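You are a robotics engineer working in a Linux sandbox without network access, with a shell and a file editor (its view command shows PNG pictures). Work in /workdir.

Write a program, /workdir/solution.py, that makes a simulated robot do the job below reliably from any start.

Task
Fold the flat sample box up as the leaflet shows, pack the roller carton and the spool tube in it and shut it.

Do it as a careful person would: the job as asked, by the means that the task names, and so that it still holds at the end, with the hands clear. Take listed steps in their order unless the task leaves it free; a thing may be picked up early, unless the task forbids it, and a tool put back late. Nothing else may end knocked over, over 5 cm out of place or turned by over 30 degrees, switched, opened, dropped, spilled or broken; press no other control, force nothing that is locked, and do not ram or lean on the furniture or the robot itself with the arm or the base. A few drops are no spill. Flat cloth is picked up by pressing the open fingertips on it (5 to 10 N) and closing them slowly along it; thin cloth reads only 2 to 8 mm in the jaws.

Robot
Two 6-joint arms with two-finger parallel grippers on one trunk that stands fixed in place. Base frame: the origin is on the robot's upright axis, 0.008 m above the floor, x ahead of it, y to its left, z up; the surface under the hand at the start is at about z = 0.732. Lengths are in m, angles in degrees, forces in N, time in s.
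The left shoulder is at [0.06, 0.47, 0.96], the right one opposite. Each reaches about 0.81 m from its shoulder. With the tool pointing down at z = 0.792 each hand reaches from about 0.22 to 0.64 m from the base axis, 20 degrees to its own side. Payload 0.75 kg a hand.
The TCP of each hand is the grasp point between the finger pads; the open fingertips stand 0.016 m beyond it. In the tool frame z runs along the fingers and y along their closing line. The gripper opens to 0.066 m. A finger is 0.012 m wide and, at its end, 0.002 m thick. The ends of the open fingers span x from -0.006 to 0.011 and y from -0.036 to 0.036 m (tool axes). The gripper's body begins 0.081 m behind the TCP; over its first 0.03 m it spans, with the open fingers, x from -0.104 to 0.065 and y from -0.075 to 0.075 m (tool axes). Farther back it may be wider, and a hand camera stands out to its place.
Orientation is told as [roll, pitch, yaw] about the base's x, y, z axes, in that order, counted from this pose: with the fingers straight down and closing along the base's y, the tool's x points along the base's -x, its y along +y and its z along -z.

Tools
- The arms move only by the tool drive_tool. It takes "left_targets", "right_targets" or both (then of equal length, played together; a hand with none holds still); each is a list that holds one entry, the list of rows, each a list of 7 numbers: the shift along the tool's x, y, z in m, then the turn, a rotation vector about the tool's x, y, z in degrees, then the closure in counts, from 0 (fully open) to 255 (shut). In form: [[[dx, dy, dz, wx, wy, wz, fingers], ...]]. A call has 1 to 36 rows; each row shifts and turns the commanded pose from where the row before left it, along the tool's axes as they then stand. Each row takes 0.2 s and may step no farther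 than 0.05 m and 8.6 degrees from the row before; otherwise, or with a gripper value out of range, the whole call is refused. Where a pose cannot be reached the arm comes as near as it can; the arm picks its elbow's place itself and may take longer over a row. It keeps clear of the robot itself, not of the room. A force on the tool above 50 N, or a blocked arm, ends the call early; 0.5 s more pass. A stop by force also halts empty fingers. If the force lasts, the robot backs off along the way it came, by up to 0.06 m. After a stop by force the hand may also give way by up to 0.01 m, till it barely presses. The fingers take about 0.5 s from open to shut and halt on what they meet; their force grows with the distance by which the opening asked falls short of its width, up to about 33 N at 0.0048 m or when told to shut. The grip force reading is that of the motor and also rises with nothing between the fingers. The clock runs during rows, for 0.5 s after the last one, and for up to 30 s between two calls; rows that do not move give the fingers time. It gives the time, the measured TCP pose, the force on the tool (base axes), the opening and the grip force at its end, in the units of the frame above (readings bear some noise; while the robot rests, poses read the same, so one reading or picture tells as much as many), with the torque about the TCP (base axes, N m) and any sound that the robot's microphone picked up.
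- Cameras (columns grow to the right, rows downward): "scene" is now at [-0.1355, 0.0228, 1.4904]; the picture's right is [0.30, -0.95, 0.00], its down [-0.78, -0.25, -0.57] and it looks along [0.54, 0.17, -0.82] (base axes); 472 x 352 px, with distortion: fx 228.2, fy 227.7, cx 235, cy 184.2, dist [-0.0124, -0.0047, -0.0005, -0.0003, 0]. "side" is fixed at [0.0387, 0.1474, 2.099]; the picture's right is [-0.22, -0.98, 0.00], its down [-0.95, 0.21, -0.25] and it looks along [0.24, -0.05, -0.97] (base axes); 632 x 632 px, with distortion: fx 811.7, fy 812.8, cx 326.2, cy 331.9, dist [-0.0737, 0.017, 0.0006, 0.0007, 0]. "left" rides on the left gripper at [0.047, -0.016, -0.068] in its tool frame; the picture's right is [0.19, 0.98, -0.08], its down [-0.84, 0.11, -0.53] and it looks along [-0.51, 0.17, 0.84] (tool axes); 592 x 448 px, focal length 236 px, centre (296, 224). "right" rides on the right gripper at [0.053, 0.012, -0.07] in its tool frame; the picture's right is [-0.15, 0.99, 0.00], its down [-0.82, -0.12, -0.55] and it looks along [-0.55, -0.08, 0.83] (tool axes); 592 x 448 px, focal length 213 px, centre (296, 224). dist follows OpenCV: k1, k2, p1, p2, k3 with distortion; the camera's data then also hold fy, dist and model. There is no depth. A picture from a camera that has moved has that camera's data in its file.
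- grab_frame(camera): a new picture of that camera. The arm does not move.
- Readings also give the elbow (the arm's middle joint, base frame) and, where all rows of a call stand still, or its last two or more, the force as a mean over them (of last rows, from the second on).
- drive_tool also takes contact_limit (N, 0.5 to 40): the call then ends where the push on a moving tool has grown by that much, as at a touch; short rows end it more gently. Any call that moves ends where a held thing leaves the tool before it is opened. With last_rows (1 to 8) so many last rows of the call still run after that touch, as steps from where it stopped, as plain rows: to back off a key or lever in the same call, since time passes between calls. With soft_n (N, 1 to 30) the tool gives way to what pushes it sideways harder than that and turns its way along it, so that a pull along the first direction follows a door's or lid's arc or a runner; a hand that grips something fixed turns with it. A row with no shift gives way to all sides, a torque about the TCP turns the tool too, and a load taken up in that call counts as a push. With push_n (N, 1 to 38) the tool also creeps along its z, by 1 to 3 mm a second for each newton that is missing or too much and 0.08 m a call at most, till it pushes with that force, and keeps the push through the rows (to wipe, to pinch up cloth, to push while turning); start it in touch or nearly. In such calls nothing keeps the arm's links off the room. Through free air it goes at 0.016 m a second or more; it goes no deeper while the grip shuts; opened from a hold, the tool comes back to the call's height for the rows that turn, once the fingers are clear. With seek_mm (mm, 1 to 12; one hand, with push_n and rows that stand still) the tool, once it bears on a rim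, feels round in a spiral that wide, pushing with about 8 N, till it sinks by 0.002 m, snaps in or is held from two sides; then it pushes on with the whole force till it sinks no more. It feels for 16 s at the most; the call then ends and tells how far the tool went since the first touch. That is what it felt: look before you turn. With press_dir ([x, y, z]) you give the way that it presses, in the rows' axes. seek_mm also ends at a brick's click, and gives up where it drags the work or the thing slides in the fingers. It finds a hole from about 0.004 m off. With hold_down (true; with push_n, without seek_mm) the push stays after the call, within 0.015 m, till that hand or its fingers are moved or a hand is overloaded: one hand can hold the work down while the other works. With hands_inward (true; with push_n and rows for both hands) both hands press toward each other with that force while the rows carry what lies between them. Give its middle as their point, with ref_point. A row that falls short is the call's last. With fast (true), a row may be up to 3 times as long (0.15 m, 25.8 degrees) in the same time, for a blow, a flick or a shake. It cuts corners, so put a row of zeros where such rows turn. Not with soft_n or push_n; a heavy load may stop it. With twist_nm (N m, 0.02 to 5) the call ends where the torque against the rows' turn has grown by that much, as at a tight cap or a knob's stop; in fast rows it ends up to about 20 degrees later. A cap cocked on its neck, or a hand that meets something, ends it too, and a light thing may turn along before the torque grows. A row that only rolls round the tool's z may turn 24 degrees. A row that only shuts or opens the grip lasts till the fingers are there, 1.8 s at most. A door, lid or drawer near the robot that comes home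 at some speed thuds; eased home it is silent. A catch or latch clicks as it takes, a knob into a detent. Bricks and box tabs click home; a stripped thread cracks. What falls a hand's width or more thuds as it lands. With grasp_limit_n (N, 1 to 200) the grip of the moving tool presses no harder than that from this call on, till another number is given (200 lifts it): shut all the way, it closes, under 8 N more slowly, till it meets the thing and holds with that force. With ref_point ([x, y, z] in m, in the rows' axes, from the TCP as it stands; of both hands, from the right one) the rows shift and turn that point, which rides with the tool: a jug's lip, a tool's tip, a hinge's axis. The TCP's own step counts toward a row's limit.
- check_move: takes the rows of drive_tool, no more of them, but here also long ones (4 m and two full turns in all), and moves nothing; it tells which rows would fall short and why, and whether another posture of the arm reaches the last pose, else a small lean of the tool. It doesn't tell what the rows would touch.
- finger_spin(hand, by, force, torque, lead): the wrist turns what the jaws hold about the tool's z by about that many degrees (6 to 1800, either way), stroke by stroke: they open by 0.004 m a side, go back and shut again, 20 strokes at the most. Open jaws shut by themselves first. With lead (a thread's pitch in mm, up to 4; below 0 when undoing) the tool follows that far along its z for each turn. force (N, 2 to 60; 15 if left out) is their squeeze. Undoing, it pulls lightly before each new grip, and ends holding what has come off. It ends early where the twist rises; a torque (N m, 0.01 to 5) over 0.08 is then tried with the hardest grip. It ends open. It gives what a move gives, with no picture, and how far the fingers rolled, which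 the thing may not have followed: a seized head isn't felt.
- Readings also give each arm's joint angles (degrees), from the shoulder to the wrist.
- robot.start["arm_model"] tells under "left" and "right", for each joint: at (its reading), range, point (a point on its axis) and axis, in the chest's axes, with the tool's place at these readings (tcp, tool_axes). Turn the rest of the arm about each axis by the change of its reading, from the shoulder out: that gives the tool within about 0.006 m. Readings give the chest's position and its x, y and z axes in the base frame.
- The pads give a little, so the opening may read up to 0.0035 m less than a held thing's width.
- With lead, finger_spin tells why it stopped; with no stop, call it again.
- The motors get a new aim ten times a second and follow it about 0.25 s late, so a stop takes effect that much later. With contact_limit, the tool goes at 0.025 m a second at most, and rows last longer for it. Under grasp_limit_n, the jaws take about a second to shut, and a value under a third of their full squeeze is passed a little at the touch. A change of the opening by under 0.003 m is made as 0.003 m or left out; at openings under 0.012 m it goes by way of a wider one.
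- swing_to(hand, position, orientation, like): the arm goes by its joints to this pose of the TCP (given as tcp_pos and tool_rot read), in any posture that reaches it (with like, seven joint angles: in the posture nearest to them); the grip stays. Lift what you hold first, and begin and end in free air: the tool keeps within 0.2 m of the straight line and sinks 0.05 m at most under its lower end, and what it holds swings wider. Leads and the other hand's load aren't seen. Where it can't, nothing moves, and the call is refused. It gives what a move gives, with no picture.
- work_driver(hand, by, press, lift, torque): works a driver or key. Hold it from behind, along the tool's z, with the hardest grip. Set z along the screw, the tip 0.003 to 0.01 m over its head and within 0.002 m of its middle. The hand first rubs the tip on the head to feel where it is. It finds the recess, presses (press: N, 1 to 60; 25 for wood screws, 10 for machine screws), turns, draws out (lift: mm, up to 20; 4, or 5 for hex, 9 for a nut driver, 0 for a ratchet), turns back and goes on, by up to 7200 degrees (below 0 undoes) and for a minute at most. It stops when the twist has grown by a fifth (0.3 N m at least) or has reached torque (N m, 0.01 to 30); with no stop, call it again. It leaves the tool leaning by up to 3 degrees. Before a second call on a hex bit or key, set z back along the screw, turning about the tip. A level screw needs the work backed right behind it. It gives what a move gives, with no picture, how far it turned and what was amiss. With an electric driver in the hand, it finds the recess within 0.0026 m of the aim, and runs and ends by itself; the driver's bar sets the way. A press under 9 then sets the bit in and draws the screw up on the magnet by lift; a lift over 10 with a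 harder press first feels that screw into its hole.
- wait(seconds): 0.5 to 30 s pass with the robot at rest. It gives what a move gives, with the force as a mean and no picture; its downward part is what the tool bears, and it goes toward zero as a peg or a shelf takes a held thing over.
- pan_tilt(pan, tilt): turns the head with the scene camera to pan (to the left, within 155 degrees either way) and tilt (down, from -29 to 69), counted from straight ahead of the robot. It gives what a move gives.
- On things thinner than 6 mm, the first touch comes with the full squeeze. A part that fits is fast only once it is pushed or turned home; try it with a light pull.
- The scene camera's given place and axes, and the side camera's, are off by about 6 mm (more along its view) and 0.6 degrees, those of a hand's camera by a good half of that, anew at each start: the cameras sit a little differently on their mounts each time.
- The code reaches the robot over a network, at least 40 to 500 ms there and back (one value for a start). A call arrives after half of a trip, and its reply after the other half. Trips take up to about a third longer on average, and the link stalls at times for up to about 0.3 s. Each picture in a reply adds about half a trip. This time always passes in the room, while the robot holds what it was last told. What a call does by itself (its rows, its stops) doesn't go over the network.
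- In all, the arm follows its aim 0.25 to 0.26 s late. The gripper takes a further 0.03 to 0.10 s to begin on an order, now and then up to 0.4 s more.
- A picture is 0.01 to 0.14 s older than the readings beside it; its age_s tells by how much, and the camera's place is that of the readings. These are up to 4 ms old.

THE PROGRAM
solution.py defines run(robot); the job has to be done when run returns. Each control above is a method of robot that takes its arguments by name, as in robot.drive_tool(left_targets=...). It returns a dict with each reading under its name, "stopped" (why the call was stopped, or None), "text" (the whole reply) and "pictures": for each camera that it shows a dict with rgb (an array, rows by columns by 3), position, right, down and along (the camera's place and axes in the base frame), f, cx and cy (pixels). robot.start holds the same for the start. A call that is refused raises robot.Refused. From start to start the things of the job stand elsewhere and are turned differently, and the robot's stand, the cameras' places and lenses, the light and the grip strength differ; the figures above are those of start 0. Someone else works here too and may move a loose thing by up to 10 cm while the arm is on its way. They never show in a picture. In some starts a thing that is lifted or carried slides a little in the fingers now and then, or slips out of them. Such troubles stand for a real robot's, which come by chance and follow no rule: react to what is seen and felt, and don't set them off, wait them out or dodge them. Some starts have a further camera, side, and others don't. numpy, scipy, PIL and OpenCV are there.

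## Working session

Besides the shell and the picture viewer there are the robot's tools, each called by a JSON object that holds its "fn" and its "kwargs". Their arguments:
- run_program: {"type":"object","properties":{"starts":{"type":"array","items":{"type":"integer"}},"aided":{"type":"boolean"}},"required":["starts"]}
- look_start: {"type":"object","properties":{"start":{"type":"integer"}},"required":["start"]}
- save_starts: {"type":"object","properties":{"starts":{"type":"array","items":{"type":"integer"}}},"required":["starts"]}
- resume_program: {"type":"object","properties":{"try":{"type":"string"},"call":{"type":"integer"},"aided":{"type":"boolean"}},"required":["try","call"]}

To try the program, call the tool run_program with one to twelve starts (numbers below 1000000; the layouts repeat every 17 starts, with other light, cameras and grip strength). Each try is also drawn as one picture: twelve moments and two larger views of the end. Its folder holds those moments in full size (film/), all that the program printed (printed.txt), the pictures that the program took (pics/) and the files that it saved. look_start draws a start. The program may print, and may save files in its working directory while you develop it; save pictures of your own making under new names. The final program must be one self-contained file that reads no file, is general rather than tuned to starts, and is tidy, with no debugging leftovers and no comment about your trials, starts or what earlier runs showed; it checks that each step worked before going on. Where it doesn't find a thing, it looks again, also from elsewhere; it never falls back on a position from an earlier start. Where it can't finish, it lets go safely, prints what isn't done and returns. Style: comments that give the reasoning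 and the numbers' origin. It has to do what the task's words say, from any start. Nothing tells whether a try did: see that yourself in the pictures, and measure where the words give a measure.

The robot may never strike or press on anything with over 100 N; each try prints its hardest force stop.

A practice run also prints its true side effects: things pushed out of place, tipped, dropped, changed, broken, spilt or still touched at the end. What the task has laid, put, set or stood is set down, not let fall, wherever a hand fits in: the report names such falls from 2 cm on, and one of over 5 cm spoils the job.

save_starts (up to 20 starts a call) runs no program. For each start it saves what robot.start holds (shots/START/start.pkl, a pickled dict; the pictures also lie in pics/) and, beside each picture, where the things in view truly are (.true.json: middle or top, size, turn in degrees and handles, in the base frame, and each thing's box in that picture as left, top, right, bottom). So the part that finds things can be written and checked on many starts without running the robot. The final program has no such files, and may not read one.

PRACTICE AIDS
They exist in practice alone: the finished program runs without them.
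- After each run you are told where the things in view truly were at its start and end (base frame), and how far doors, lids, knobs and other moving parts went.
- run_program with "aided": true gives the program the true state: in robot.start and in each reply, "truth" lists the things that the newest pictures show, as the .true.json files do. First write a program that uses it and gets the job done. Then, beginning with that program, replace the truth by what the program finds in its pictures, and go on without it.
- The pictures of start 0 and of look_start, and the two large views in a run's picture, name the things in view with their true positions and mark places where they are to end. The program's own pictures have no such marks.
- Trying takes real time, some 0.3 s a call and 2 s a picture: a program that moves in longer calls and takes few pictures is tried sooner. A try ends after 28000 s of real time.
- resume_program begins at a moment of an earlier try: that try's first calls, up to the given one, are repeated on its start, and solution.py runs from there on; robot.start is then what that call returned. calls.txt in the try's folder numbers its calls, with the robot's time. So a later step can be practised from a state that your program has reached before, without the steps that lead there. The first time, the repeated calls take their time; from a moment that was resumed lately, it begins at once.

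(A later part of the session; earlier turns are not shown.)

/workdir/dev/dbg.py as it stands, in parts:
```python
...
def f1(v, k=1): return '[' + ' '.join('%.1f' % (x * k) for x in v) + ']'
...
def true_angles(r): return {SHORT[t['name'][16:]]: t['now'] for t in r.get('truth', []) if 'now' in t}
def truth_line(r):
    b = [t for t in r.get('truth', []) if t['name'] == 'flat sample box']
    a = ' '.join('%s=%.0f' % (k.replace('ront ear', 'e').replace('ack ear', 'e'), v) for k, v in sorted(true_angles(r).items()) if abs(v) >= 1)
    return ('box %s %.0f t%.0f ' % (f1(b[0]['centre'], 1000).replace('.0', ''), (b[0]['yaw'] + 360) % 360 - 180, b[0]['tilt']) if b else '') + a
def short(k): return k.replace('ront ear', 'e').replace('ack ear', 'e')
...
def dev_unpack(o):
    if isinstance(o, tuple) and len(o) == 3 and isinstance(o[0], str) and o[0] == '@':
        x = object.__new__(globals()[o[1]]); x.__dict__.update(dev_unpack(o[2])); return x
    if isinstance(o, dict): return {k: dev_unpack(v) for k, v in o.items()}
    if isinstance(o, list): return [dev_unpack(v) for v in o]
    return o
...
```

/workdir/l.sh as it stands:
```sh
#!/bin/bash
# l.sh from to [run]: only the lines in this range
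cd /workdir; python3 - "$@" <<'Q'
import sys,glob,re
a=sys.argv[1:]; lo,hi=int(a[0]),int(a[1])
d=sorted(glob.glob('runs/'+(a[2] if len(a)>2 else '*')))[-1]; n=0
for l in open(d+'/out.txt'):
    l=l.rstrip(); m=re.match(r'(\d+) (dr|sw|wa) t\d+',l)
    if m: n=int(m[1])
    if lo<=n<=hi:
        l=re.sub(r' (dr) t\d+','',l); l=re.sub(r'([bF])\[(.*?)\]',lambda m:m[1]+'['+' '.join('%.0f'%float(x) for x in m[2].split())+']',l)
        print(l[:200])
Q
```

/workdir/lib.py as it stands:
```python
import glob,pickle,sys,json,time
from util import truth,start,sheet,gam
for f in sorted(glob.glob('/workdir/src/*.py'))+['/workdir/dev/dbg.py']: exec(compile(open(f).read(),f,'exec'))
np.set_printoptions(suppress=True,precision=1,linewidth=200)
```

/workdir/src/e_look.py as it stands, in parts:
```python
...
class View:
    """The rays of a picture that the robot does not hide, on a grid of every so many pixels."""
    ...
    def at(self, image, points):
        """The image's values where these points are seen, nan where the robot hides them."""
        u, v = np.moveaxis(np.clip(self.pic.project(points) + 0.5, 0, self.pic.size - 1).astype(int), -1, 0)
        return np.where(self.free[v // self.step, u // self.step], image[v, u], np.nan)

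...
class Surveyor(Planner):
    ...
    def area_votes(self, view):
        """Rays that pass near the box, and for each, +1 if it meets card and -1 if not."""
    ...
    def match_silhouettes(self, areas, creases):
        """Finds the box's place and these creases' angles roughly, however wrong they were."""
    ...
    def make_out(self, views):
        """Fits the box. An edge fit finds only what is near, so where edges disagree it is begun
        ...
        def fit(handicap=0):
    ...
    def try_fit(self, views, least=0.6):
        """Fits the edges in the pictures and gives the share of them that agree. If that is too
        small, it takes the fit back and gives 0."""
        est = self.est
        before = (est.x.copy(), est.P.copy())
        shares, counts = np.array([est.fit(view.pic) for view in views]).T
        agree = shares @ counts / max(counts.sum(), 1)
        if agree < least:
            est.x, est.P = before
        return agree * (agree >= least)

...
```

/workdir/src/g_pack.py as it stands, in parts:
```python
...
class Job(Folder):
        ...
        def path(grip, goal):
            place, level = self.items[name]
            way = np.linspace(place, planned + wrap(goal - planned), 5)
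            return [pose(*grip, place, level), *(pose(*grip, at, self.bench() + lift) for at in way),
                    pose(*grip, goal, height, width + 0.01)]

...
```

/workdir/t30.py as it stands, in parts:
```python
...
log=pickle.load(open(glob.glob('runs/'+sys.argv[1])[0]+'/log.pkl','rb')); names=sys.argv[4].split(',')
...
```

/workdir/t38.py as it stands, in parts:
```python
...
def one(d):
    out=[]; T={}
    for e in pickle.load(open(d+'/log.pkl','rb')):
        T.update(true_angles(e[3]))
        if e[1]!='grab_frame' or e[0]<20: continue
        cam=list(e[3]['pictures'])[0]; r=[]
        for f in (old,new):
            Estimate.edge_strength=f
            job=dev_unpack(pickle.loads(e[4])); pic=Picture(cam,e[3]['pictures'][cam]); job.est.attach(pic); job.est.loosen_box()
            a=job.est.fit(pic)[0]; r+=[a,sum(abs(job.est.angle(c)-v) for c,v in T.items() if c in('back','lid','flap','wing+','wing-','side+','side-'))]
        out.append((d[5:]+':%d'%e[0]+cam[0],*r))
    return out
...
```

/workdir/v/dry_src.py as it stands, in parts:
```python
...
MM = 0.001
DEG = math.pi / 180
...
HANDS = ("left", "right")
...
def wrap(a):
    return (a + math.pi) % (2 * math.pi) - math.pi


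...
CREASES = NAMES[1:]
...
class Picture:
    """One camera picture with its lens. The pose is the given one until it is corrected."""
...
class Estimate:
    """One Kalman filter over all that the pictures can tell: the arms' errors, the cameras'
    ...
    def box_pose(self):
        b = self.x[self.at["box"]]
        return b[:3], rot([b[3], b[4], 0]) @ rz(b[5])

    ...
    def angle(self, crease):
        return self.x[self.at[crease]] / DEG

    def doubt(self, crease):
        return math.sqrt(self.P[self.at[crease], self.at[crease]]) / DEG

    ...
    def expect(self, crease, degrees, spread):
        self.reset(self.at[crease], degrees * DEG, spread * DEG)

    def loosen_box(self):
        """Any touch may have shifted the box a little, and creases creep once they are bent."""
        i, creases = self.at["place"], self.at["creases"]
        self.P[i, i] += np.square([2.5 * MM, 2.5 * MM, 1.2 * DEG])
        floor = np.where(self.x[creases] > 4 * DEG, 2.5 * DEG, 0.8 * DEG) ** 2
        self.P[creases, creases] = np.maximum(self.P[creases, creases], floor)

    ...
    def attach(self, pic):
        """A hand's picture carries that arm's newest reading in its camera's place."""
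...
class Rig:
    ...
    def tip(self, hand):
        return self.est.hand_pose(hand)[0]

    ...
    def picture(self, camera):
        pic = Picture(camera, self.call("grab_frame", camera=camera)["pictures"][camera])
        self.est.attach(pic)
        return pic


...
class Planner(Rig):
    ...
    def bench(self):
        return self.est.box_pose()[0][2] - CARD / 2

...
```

```bash
cd /workdir && cat > look_db.py <<'E'
from lib import *
import os
db={}
for d in sorted(glob.glob('runs/0[45]*')):
    if not os.path.exists(d+'/log.pkl') or d[5:8]<'044': continue
    try: log=pickle.load(open(d+'/log.pkl','rb'))
    except Exception as e: continue
    T={};box=None;i=0
    while i<len(log):
        j=i
        while j<len(log) and log[j][1]=='grab_frame': j+=1
        for e in log[i:max(j,i+1)]:
            T={**T,**true_angles(e[3])}
            for t in e[3].get('truth',[]):
                if t['name']=='flat sample box': box=t
        if j-i>=2:
            cams=[list(e[3]['pictures'])[0] for e in log[i:j]]
            if cams[-1]=='scene' and cams[0] in HANDS and log[i][4]:
                job=dev_unpack(pickle.loads(log[i][4]))
                if job.tip(cams[0])[2]-job.bench()<0.165:
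                    db[d[5:],log[i][0]]=({c:e[3]['pictures'][c] for c,e in zip(cams,log[i:j])},log[i][4],T,box)
        i=max(j,i+1)
pickle.dump(db,open('look.pkl','wb')); print(len(db),[(k[0].replace('_start','.'),k[1]) for k in db])
E
time python3 look_db.py
```

```text
861 [('044.0', 10), ('044.0', 13), ('044.0', 48), ('044.0', 51), ('044.0', 54), ('044.0', 57), ('044.0', 61), ('044.0', 64), ('044.0', 68), ('044.0', 137), ('044.0', 140), ('044.0', 144), ('044.0', 147), ('044.0', 298), ('044.2', 10), ('044.2', 13), ('044.2', 65), ('044.2', 68), ('044.2', 71), ('044.2', 78), ('044.2', 81), ('044.2', 85), ('044.2', 143), ('044.2', 146), ('044.2', 151), ('044.2', 154), ('044.2', 345), ('044.2', 455), ('044.3', 10), ('044.3', 13), ('044.3', 56), ('044.3', 59), ('044.3', 62), ('044.3', 65), ('044.3', 69), ('044.3', 72), ('044.3', 76), ('044.3', 123), ('044.3', 126), ('044.3', 130), ('044.3', 133), ('044.5', 10), ('044.5', 13), ('044.5', 36), ('044.5', 39), ('044.5', 42), ('044.5', 45), ('044.5', 49), ('044.5', 52), ('044.5', 56), ('044.5', 116), ('044.5', 119), ('044.5', 124), ('044.5', 127), ('044.5', 213), ('044.7', 10), ('044.7', 13), ('044.7', 36), ('044.7', 39), ('044.7', 42), ('044.7', 45), ('044.7', 49), ('044.7', 52), ('044.7', 55), ('044.7', 122), ('044.7', 125), ('044.7', 130), ('044.7', 133), ('044.7', 422), ('044.9', 10), ('044.9', 13), ('044.9', 48), ('044.9', 51), ('044.9', 54), ('044.9', 57), ('044.9', 61), ('044.9', 64), ('044.9', 67), ('044.9', 126), ('044.9', 129), ('044.9', 134), ('044.9', 137), ('044.9', 266), ('044.9', 421), ('045.0', 10), ('045.0', 13), ('045.0', 48), ('045.0', 51), ('045.0', 54), ('045.0', 57), ('045.0', 61), ('045.0', 64), ('045.0', 68), ('045.0', 126), ('045.0', 129), ('045.0', 134), ('045.0', 137), ('045.0', 412), ('045.0', 439),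 ('045.1', 10), ('045.1', 13), ('045.1', 50), ('045.1', 53), ('045.1', 56), ('045.1', 59), ('045.1', 63), ('045.1', 66), ('045.1', 69), ('045.1', 116), ('045.1', 119), ('045.1', 124), ('045.1', 127), ('045.2', 10), ('045.2', 13), ('045.2', 53), ('045.2', 56), ('045.2', 59), ('045.2', 66), ('045.2', 69), ('045.2', 73), ('045.2', 133), ('045.2', 136), ('045.2', 141), ('045.2', 144), ('045.2', 366), ('045.2', 517), ('045.3', 10), ('045.3', 13), ('045.3', 54), ('045.3', 57), ('045.3', 60), ('045.3', 63), ('045.3', 67), ('045.3', 70), ('045.3', 74), ('045.3', 121), ('045.3', 124), ('045.3', 128), ('045.3', 131), ('045.3', 418), ('045.3', 431), ('045.3', 447), ('045.3', 455), ('045.4', 10), ('045.4', 13), ('045.4', 64), ('045.4', 67), ('045.4', 70), ('045.4', 73), ('045.4', 77), ('045.4', 80), ('045.4', 83), ('045.4', 128), ('045.4', 131), ('045.4', 136), ('045.4', 139), ('045.4', 491), ('045.5', 10), ('045.5', 13), ('045.5', 36), ('045.5', 39), ('045.5', 42), ('045.5', 45), ('045.5', 49), ('045.5', 52), ('045.5', 56), ('045.5', 116), ('045.5', 119), ('045.5', 124), ('045.5', 127), ('045.5', 202), ('045.5', 258), ('046.1', 10), ('046.1', 13), ('046.1', 48), ('046.1', 51), ('046.1', 54), ('046.1', 57), ('046.1', 61), ('046.1', 64), ('046.1', 67), ('046.1', 114), ('046.1', 117), ('046.1', 122), ('046.1', 125), ('046.1', 405), ('046.1', 433), ('046.10', 11), ('046.10', 14), ('046.10', 49), ('046.10', 52), ('046.10', 55), ('046.10', 58), ('046.10', 62), ('046.10', 65), ('046.10', 68), ('046.10', 129), ('046.10', 132), ('046.10', 137), ('046.10', 140), ('046.11', 10), ('046.11', 13), ('046.12', 10), ('046.12', 13), ('046.12', 65), ('046.12', 68), ('046.12', 71), ('046.12', 74), ('046.12', 78), ('046.12', 81), ('046.12', 84), ('046.12', 126), ('046.12', 129), ('046.12', 133), ('046.12',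 136), ('046.12', 438), ('046.12', 454), ('046.13', 10), ('046.13', 13), ('046.13', 36), ('046.13', 39), ('046.13', 42), ('046.13', 45), ('046.13', 49), ('046.13', 52), ('046.13', 55), ('046.13', 172), ('046.13', 175), ('046.13', 178), ('046.13', 181), ('046.13', 185), ('046.13', 188), ('046.13', 191), ('046.13', 308), ('046.13', 311), ('046.13', 314), ('046.13', 317), ('046.13', 321), ('046.13', 324), ('046.13', 327), ('046.13', 396), ('046.13', 399), ('046.13', 403), ('046.13', 406), ('046.16', 10), ('046.16', 13), ('046.16', 48), ('046.16', 51), ('046.16', 54), ('046.16', 57), ('046.16', 61), ('046.16', 64), ('046.16', 67), ('046.16', 111), ('046.16', 114), ('046.16', 119), ('046.16', 122), ('046.16', 392), ('046.16', 407), ('046.16', 414), ('046.5', 10), ('046.5', 13), ('046.5', 36), ('046.5', 39), ('046.5', 42), ('046.5', 45), ('046.5', 49), ('046.5', 52), ('046.5', 56), ('046.5', 127), ('046.5', 130), ('046.5', 135), ('046.5', 138), ('046.5', 234), ('046.6', 10), ('046.6', 13), ('046.6', 48), ('046.6', 51), ('046.6', 54), ('046.6', 57), ('046.6', 61), ('046.6', 64), ('046.6', 67), ('046.6', 112), ('046.6', 115), ('046.6', 120), ('046.6', 123), ('046.6', 409), ('046.6', 422), ('046.6', 438), ('046.6', 445), ('046.8', 10), ('046.8', 13), ('046.8', 48), ('046.8', 51), ('046.8', 54), ('046.8', 57), ('046.8', 61), ('046.8', 64), ('046.8', 67), ('046.8', 114), ('046.8', 117), ('046.8', 122), ('046.8', 125), ('046.8', 303), ('046.8', 413), ('046.8', 429), ('050.10', 11), ('050.10', 14), ('050.10', 49), ('050.10', 52), ('050.10', 55), ('050.10', 58), ('050.10', 62), ('050.10', 65), ('050.10', 68), ('050.10', 114), ('050.10', 117), ('050.10', 122), ('050.10', 125), ('050.10', 464), ('050.11', 10), ('050.11', 13), ('050.11', 60), ('050.11', 63), ('050.11', 66), ('050.11', 69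), ('050.11', 73), ('050.11', 76), ('050.11', 79), ('050.11', 124), ('050.11', 127), ('050.11', 132), ('050.11', 135), ('050.11', 171), ('050.11', 174), ('050.11', 178), ('050.11', 181), ('050.11', 190), ('050.11', 193), ('050.11', 197), ('050.11', 200), ('050.13', 10), ('050.13', 13), ('050.13', 36), ('050.13', 39), ('050.13', 42), ('050.13', 45), ('050.13', 49), ('050.13', 52), ('050.13', 55), ('050.13', 172), ('050.13', 175), ('050.13', 178), ('050.13', 181), ('050.13', 185), ('050.13', 188), ('050.13', 191), ('050.13', 221), ('050.13', 224), ('050.13', 228), ('050.13', 231), ('050.13', 247), ('050.13', 250), ('050.13', 255), ('050.13', 258), ('050.19', 10), ('050.19', 13), ('050.19', 83), ('050.19', 86), ('050.19', 89), ('050.19', 96), ('050.19', 99), ('050.19', 103), ('050.19', 150), ('050.19', 153), ('050.19', 158), ('050.19', 161), ('050.19', 190), ('050.19', 208), ('050.19', 222), ('050.19', 348), ('050.19', 452), ('050.19', 482), ('050.24', 10), ('050.24', 13), ('050.24', 36), ('050.24', 39), ('050.24', 42), ('050.24', 45), ('050.24', 49), ('050.24', 52), ('050.24', 55), ('050.24', 107), ('050.24', 110), ('050.24', 115), ('050.24', 118), ('050.24', 312), ('050.24', 424), ('050.24', 498), ('050.24', 518), ('050.24', 533), ('050.24', 538), ('050.24', 550), ('050.24', 553), ('050.24', 558), ('050.26', 10), ('050.26', 13), ('050.26', 48), ('050.26', 51), ('050.26', 54), ('050.26', 57), ('050.26', 61), ('050.26', 64), ('050.26', 67), ('050.26', 114), ('050.26', 117), ('050.26', 122), ('050.26', 125), ('050.26', 438), ('050.26', 533), ('050.26', 563), ('050.26', 570), ('050.31', 10), ('050.31', 13), ('050.31', 24), ('050.31', 27), ('050.31', 30), ('050.31', 34), ('050.31', 38), ('050.31', 41), ('050.31', 45), ('050.31', 89), ('050.31', 92), ('050.31', 97), ('050.31',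 100), ('050.31', 366), ('050.31', 381), ('050.31', 396), ('050.31', 403), ('050.5', 10), ('050.5', 13), ('050.5', 36), ('050.5', 39), ('050.5', 42), ('050.5', 45), ('050.5', 49), ('050.5', 52), ('050.5', 56), ('050.5', 103), ('050.5', 106), ('050.5', 111), ('050.5', 114), ('050.5', 427), ('050.5', 457), ('050.5', 464), ('057.10', 11), ('057.10', 14), ('057.10', 49), ('057.10', 52), ('057.10', 55), ('057.10', 58), ('057.10', 62), ('057.10', 65), ('057.10', 68), ('057.10', 129), ('057.10', 132), ('057.10', 137), ('057.10', 140), ('057.10', 174), ('057.10', 177), ('057.10', 182), ('057.10', 185), ('057.10', 214), ('057.10', 217), ('057.10', 222), ('057.10', 225), ('057.11', 10), ('057.11', 13), ('057.11', 60), ('057.11', 63), ('057.11', 66), ('057.11', 69), ('057.11', 73), ('057.11', 76), ('057.11', 79), ('057.11', 148), ('057.11', 151), ('057.11', 155), ('057.11', 158), ('057.11', 187), ('057.11', 190), ('057.11', 195), ('057.11', 198), ('057.11', 350), ('057.11', 361), ('057.13', 10), ('057.13', 13), ('057.13', 36), ('057.13', 39), ('057.13', 42), ('057.13', 45), ('057.13', 49), ('057.13', 52), ('057.13', 55), ('057.13', 172), ('057.13', 175), ('057.13', 178), ('057.13', 181), ('057.13', 185), ('057.13', 188), ('057.13', 191), ('057.13', 208), ('057.13', 211), ('057.13', 215), ('057.13', 218), ('057.13', 439), ('057.24', 10), ('057.24', 13), ('057.24', 36), ('057.24', 39), ('057.24', 42), ('057.24', 45), ('057.24', 49), ('057.24', 52), ('057.24', 55), ('057.24', 104), ('057.24', 107), ('057.24', 112), ('057.24', 115), ('057.26', 10), ('057.26', 13), ('057.26', 48), ('057.26', 51), ('057.26', 54), ('057.26', 57), ('057.26', 61), ('057.26', 64), ('057.26', 67), ('057.26', 114), ('057.26', 117), ('057.26', 122), ('057.26', 125), ('057.26', 442), ('057.26', 455), ('057.26',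 471), ('057.36', 10), ('057.36', 13), ('057.36', 64), ('057.36', 70), ('057.36', 73), ('057.36', 77), ('057.36', 80), ('057.36', 84), ('057.36', 131), ('057.36', 134), ('057.36', 139), ('057.36', 142), ('057.36', 346), ('057.36', 476), ('057.36', 489), ('057.36', 505), ('057.36', 512), ('057.48', 10), ('057.48', 13), ('057.48', 24), ('057.48', 27), ('057.48', 30), ('057.48', 34), ('057.48', 38), ('057.48', 41), ('057.48', 45), ('057.48', 87), ('057.48', 90), ('057.48', 94), ('057.48', 97), ('057.48', 398), ('057.48', 411), ('057.48', 427), ('057.49', 10), ('057.49', 13), ('057.49', 36), ('057.49', 39), ('057.49', 42), ('057.49', 45), ('057.49', 49), ('057.49', 52), ('057.49', 55), ('057.49', 105), ('057.49', 108), ('057.49', 113), ('057.49', 116), ('057.49', 190), ('057.49', 398), ('057.49', 411), ('057.49', 426), ('058.10', 11), ('058.10', 14), ('058.10', 49), ('058.10', 52), ('058.10', 55), ('058.10', 58), ('058.10', 62), ('058.10', 65), ('058.10', 68), ('058.10', 134), ('058.10', 137), ('058.10', 141), ('058.10', 144), ('058.10', 449), ('058.10', 494), ('058.10', 510), ('058.11', 10), ('058.11', 13), ('058.11', 60), ('058.11', 63), ('058.11', 66), ('058.11', 69), ('058.11', 73), ('058.11', 76), ('058.11', 79), ('058.11', 162), ('058.11', 165), ('058.11', 170), ('058.11', 173), ('058.11', 449), ('058.11', 462), ('058.11', 477), ('058.11', 484), ('058.13', 10), ('058.13', 13), ('058.13', 36), ('058.13', 39), ('058.13', 42), ('058.13', 45), ('058.13', 49), ('058.13', 52), ('058.13', 55), ('058.13', 136), ('058.13', 139), ('058.13', 143), ('058.13', 146), ('058.13', 378), ('058.13', 393), ('058.13', 408), ('058.24', 10), ('058.24', 13), ('058.24', 36), ('058.24', 39), ('058.24', 42), ('058.24', 45), ('058.24', 49), ('058.24', 52), ('058.24', 55), ('058.24', 112), ('058.24',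 115), ('058.24', 120), ('058.24', 123), ('058.24', 440), ('058.24', 453), ('058.24', 468), ('058.34', 10), ('058.34', 13), ('058.34', 49), ('058.34', 52), ('058.34', 55), ('058.34', 58), ('058.34', 62), ('058.34', 65), ('058.34', 69), ('058.34', 168), ('058.34', 171), ('058.34', 176), ('058.34', 179), ('058.34', 403), ('058.34', 433), ('058.34', 497), ('058.34', 512), ('058.35', 10), ('058.35', 13), ('058.35', 48), ('058.35', 51), ('058.35', 54), ('058.35', 57), ('058.35', 61), ('058.35', 64), ('058.35', 67), ('058.35', 120), ('058.35', 123), ('058.35', 128), ('058.35', 131), ('058.38', 10), ('058.38', 13), ('058.38', 36), ('058.38', 39), ('058.38', 42), ('058.38', 45), ('058.38', 49), ('058.38', 52), ('058.38', 55), ('058.38', 106), ('058.38', 109), ('058.38', 114), ('058.38', 117), ('058.38', 352), ('058.38', 439), ('058.38', 454), ('058.39', 10), ('058.39', 13), ('058.39', 36), ('058.39', 39), ('058.39', 42), ('058.39', 45), ('058.39', 49), ('058.39', 52), ('058.39', 55), ('058.39', 108), ('058.39', 111), ('058.39', 116), ('058.39', 119), ('058.39', 179), ('058.39', 236), ('058.39', 326), ('058.39', 337), ('058.39', 456), ('058.39', 469), ('058.39', 474), ('058.39', 486), ('059.10', 11), ('059.10', 14), ('059.10', 49), ('059.10', 52), ('059.10', 55), ('059.10', 58), ('059.10', 62), ('059.10', 65), ('059.10', 68), ('059.10', 134), ('059.10', 137), ('059.10', 141), ('059.10', 144), ('059.10', 448), ('059.10', 464), ('059.10', 496), ('059.10', 501), ('059.10', 513), ('059.10', 530), ('059.13', 10), ('059.13', 13), ('059.13', 36), ('059.13', 39), ('059.13', 42), ('059.13', 45), ('059.13', 49), ('059.13', 52), ('059.13', 55), ('059.13', 152), ('059.13', 155), ('059.13', 159), ('059.13', 162), ('059.13', 476), ('059.13', 489), ('059.13', 504), ('059.35', 10), ('059.35', 13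), ('059.35', 48), ('059.35', 51), ('059.35', 54), ('059.35', 57), ('059.35', 61), ('059.35', 64), ('059.35', 67), ('059.35', 120), ('059.35', 123), ('059.35', 128), ('059.35', 131), ('059.35', 426), ('059.35', 447), ('059.35', 461), ('059.35', 468), ('059.35', 481), ('059.35', 486), ('059.35', 498), ('059.37', 10), ('059.37', 13), ('059.37', 48), ('059.37', 51), ('059.37', 54), ('059.37', 57), ('059.37', 61), ('059.37', 64), ('059.37', 67), ('059.37', 117), ('059.37', 120), ('059.37', 124), ('059.37', 127), ('059.37', 408), ('059.37', 427), ('059.37', 446), ('059.40', 10), ('059.40', 13), ('059.40', 48), ('059.40', 51), ('059.40', 54), ('059.40', 57), ('059.40', 61), ('059.40', 64), ('059.40', 67), ('059.40', 150), ('059.40', 153), ('059.40', 158), ('059.40', 161), ('059.40', 445), ('059.40', 461), ('059.42', 10), ('059.42', 13), ('059.42', 48), ('059.42', 51), ('059.42', 54), ('059.42', 57), ('059.42', 61), ('059.42', 64), ('059.42', 67), ('059.42', 134), ('059.42', 137), ('059.42', 142), ('059.42', 145), ('059.42', 476), ('059.42', 506), ('059.42', 522), ('059.46', 10), ('059.46', 13), ('059.46', 48), ('059.46', 51), ('059.46', 54), ('059.46', 57), ('059.46', 61), ('059.46', 64), ('059.46', 67), ('059.46', 115), ('059.46', 118), ('059.46', 122), ('059.46', 125), ('059.46', 406), ('059.46', 419), ('059.46', 435), ('059.50', 10), ('059.50', 13), ('059.50', 48), ('059.50', 51), ('059.50', 54), ('059.50', 57), ('059.50', 61), ('059.50', 64), ('059.50', 67), ('059.50', 119), ('059.50', 122), ('059.50', 127), ('059.50', 130), ('059.50', 434), ('059.50', 441)]
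real	0m9.377s
user	0m5.995s
sys	0m3.089s
```

```bash
cd /workdir && sed -i 's/if job.tip(cams\[0\])\[2\]-job.bench()<0.165:/if job.tip(cams[0])[2]-job.bench()<0.165 and min(T.get("side+",0),T.get("side-",0))>50:/; s/; print(len(db),.*$/; print(len(db))/' look_db.py && python3 look_db.py && cat > look_test.py <<'E'
from lib import *
import lib, multiprocessing as mp
Estimate.fit=lib._fit
db=pickle.load(open('look.pkl','rb'))
def setup(key):
    pics,st,T,box=db[key]; job=dev_unpack(pickle.loads(st)); views=[]
    for cam in pics:
        pic=Picture(cam,pics[cam]); job.est.attach(pic); views.append(View(pic,job.est))
    job.est.loosen_box()
    return job,views,T,box
def err(job,box,T):
    b=job.est.x[job.est.at['box']]
    return '%s %.1f '%(f1(b[:2]-box['centre'][:2],1000),wrap(b[5]-(box['yaw']-180)*DEG)/DEG)+' '.join('%s=%.0f(%.0f)'%(short(c),job.est.angle(c),v) for c,v in T.items() if abs(job.est.angle(c)-v)>7)
def one(key):
    job,views,T,box=setup(key); e0=err(job,box,T)
    a=job.try_fit(views[:-1])
    s=0 if a else job.try_fit(views[-1:],0.5)
    if a or s>0.6: return None
    e1=err(job,box,T)
    job,views,T,box=setup(key); t0=time.process_time()
    ok=job.make_out(views[::-1]); e2=err(job,box,T)
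    sh=[job.est.fit(v.pic) for v in views]
    return '%s.%s %d s=%.2f\n    was %s\n    old %s\n    new %s %s %s %.0fs'%(key[0][:3],key[0][9:],key[1],s,e0,e1 if s else '-',ok,e2,' '.join('%.2f/%d'%x for x in sh),time.process_time()-t0)
if __name__=='__main__':
    cv2.setNumThreads(1)
    with mp.Pool() as p: R=p.map(one,[k for k in db if k[0]>'057'],1)
    print(len(R)); print('\n'.join(r for r in R if r))
E
time python3 look_test.py
```

```text
133
75
058.10 449 s=0.00
    was [-80.2 -112.1] 16.3 back=88(57) wing-=87(76) lid=64(21) wing+=87(78)
    old -
    new False [-77.1 -109.3] 14.8 back=91(57) wing-=88(76) lid=34(21) wing+=87(78) 0.09/205 0.00/184 31s
059.10 448 s=0.00
    was [-11.2 -12.2] 1.7 
    old -
    new True [-1.4 9.7] 1.2  0.99/166 0.85/234 3s
059.35 426 s=0.00
    was [3.6 -23.9] 0.2 lid=64(53)
    old -
    new True [4.4 5.5] -0.1  0.98/180 0.79/248 4s
059.35 461 s=0.60
    was [4.2 -7.5] -1.5 
    old [-2.4 -2.7] 0.5 
    new True [0.6 2.9] 0.8  0.83/89 0.87/406 4s
059.35 498 s=0.00
    was [-1.6 -13.4] 1.1 
    old -
    new True [2.5 5.1] 0.2 wing-=76(88) 0.83/399 0.82/604 16s
059.37 408 s=0.00
    was [-10.0 -2.0] -5.0 
    old -
    new True [-0.4 5.6] 0.2  1.00/23 0.79/134 0.91/419 5s
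059.37 427 s=0.00
    was [-11.0 -3.0] -4.0 
    old -
    new True [-0.1 5.7] 0.1  1.00/23 0.61/254 0.90/428 22s
059.37 446 s=0.00
    was [-11.0 -3.0] -4.0 
    old -
    new True [-0.2 5.6] 0.1  1.00/23 0.78/232 0.91/428 25s
059.42 476 s=0.00
    was [1.6 -25.6] 0.2 lid=64(54)
    old -
    new False [5.4 6.5] 8.8 lid=63(54) 0.40/166 0.74/292 24s
real	2m17.832s
user	4m31.375s
sys	0m0.803s
```

```bash
cd /workdir && cat > look_test2.py <<'E'
from look_test import *
def wide(job,views,s,yaw):
    i=job.est.at['place']; job.est.P[i,i]+=np.square([s*MM,s*MM,yaw*DEG])
    return job.try_fit(views,0)
def one2(key):
    job,views,T,box=setup(key); views=views[::-1]
    if not job.make_out(views) : return None
    ref=job.est.x.copy(); out=[]
    pics,st,_,_=db[key]
    closing=T.get('lid',0)>45 and T.get('lid',0)<75
    for dx,dy,dyaw,dl in ([(0,-25,0,10),(-8,-32,2,12)] if closing else [(-10,-8,-5,0),(12,15,3,0)]):
        res=''
        for mode in range(4):
            job,views,T,box=setup(key); views=views[::-1]; est=job.est; est.x=ref.copy()
            R=est.box_pose()[1]; est.x[est.at['place']]+=[*(R@[dx*MM,dy*MM,0])[:2],dyaw*DEG]; est.x[est.at['lid']]+=dl*DEG
            if closing: est.expect('lid',est.angle('lid'),7)
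            if mode==0: wide(job,views,14,3)
            elif mode==1: wide(job,views[:1],14,3); wide(job,views,6,2)
            elif mode==2: wide(job,views,22,4)
            else:
                job.match_silhouettes([job.area_votes(v) for v in views],[c for c in CREASES if est.doubt(c)>5]); job.try_fit(views,0)
            d=(est.x-ref)[est.at['place']]
            res+='+' if np.hypot(*d[:2])<0.004 and abs(d[2])<2*DEG and abs((est.x-ref)[est.at['lid']])<5*DEG else '-'
        out.append(res)
    return key,closing,out
if __name__=='__main__':
    cv2.setNumThreads(1)
    with mp.Pool() as p: R=[r for r in p.map(one2,[k for k in db if k[0]>'057'][::2],1) if r]
    for cl in (0,1):
        for j in (0,1): print(cl,j,sum(r[1]==cl for r in R),[sum(r[2][j][m]=='+' for r in R if r[1]==cl) for m in range(4)],'any',sum('+' in r[2][j] for r in R if r[1]==cl))
E
time python3 look_test2.py
```

```text
Still running in the background as job /tmp/bash_jobs.1000/77ffac7d9988 (pid 13539).
```

```bash
cat /tmp/bash_jobs.1000/77ffac7d9988/std*
```

```text
real	10m14.584s
user	20m11.429s
sys	0m2.668s
0 0 26 [26, 26, 26, 24] any 26
0 1 26 [23, 24, 25, 24] any 26
1 0 11 [9, 8, 10, 11] any 11
1 1 11 [0, 0, 4, 11] any 11
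```

```bash
cd /workdir && ./l.sh 456 505 059_start35 | grep -v "fit scene" | uniq -w 12 | cut -c1-170
```

```text
458 L b[-8 43 78] e[-0.9 -0.4 -1.5] F[1 0 -3] w39.8 box [327 53 746] -33 t0 back=47
  plan take a side left 1 side- -1 20 -45 | card=13 0s
459 R b[87 -360 234] e[-0.8 -0.8 -1.1] F[0 2 1] w66.0
460 L b[-87 23 71] e[-0.3 0.7 -0.6] F[3 0 -2] w23.9
   fit left 0.01 [4.5 -4.7 -0.6] -1.5
463 L b[-86 24 37] e[0.2 1.8 1.8] F[1 0 1] w23.9
464 L b[-86 24 37] e[0.5 1.8 1.3] F[1 0 3] w1.8
465 L b[-36 -25 36] e[0.8 0.8 0.9] F[-4 1 6] w1.8 box [356 2 746] -18 t0
466 L b[-84 23 37] e[2.1 0.2 1.1] F[-2 0 17] w1.8
  plan raise the lid right 1 55 |  0s
467 R b[76 -187 124] e[-2.4 -1.7 -0.8] F[-2 -1 2] w66.0
   fit left 0.94 [1.6 2.8 -0.7] -0.3 back=52(45) wing+=78(73)
   fit right 0.39 [1.9 3.7 -0.7] -0.1 back=53(45) wing+=82(73)
471 R b[70 -12 120] e[-0.5 -2.1 -1.1] F[-2 -6 1] w63.0  be+=90 be-=90 lid=34
472 L b[-88 67 84] e[1.1 0.5 -0.9] F[2 -1 -2] w23.7  back=90
  plan reach the near wing left -1 15 |  0s
473 L b[-88 -12 234] e[0.5 -0.2 -0.3] F[-4 4 -2] w61.0
474 L b[-84 -20 161] e[0.6 -1.2 -0.2] F[0 -1 1] w63.9
   fit left 0.75 [2.3 5.4 -0.8] -0.8 back=86(90) flap=50(45) wing+=77(73)
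   fit right 0.76 [3.5 6.1 -0.6] -0.6 back=86(90)
477 L b[-50 16 90] e[4.8 3.7 -1.0] F[-2 -1 2] w56.6 R b[53 15 91] e[-0.5 1.8 2.0] F[1 -1 3] w56.4 box [363 16 746] -19 t0 lid=54 wing+=103 wing-=110
478 L b[-66 19 82] e[0.6 3.1 -2.1] F[-2 4 0] w63.9 R b[62 20 80] e[-4.3 2.4 -1.8] F[2 5 -1] w63.7 box [367 18 746] -19 t0 lid=59 wing+=88 wing-=87
479 L b[-88 8 125] e[1.0 -0.2 -2.2] F[0 1 -3] w63.9
  plan tuck the flap in left -1 -15 |  0s
480 L b[-2 42 125] e[0.9 0.3 0.0] F[0 -0 1] w63.9
   fit left 0.49 [-2.7 -9.5 -0.6] 0.8 lid=63(59)
483 L b[-4 40 97] e[-0.5 -0.2 -1.2] F[0 -1 3] w64.2  flap=51 lid=64
484 R b[85 -29 108] e[0.6 0.3 -0.4] F[2 4 -3] w63.7
  plan back the box right 1 50 |  0s
485 R b[0 -104 50] e[0.4 -0.3 -0.8] F[-1 -2 2] w57.5
   fit left 0.23 [-3.5 -3.1 -0.5] 1.0
   fit right 0.12 [-2.3 -1.2 -0.5] 1.1
489 R b[1 -82 31] e[0.7 -1.1 -0.4] F[-1 -2 2] w57.5
490 L b[-3 40 60] e[0.1 1.3 -1.6] F[2 4 3] w50.6 R b[-0 -80 32] e[-0.4 0.7 1.0] F[-0 -7 1] w57.5 box [371 16 746] -19 t0 flap=103 lid=83
491 L b[-5 45 68] e[-2.1 0.4 -3.1] F[-4 2 2] w56.6 R b[0 -80 32] e[0.5 0.5 0.3] F[-1 -2 1] w57.5 box [369 21 746] -19 t0 back=87 flap=92
492 L b[-6 56 45] e[-2.9 1.2 -5.2] F[4 -3 3] w32.7 R b[-3 -77 34] e[-2.7 3.6 2.6] F[-0 -2 1] w57.5 box [371 32 746] -20 t0 flap=84 lid=95
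493 R b[-1 -119 63] e[-0.9 0.4 -0.9] F[1 2 -2] w57.5
494 L b[-15 56 96] e[1.4 0.5 -2.2] F[3 -3 -2] w32.7
495 R b[-58 -356 234] e[-0.5 0.1 -0.5] F[-0 0 -2] w63.7
496 L b[-84 103 107] e[1.0 0.3 -1.0] F[4 -2 -2] w53.6
497 L b[-63 160 145] e[1.7 0.0 -0.6] F[3 0 -2] w65.8
   fit left 0.38 [-4.0 -12.7 -0.6] 0.6 flap=89(84) lid=90(95)
500 wa t1389
CHECKPOINT 13 059_start35 500 t1389
501 L b[-94 190 185] e[0.6 -0.1 -0.9] F[3 1 -1] w65.8
502 sw t1393 L b[-100 190 195] e[-4.7 -0.6 9.1] F[-0 0 -3] w65.8
503 sw t1396 L b[-237 364 227] e[-141.9 173.8 20.9] F[0 1 -3] w65.8
504 wa t1427
505 wa t1458
DONE 1 back=88 lid=95 flap=84 wing+=88 wing-=88 top=90 inner=89
```

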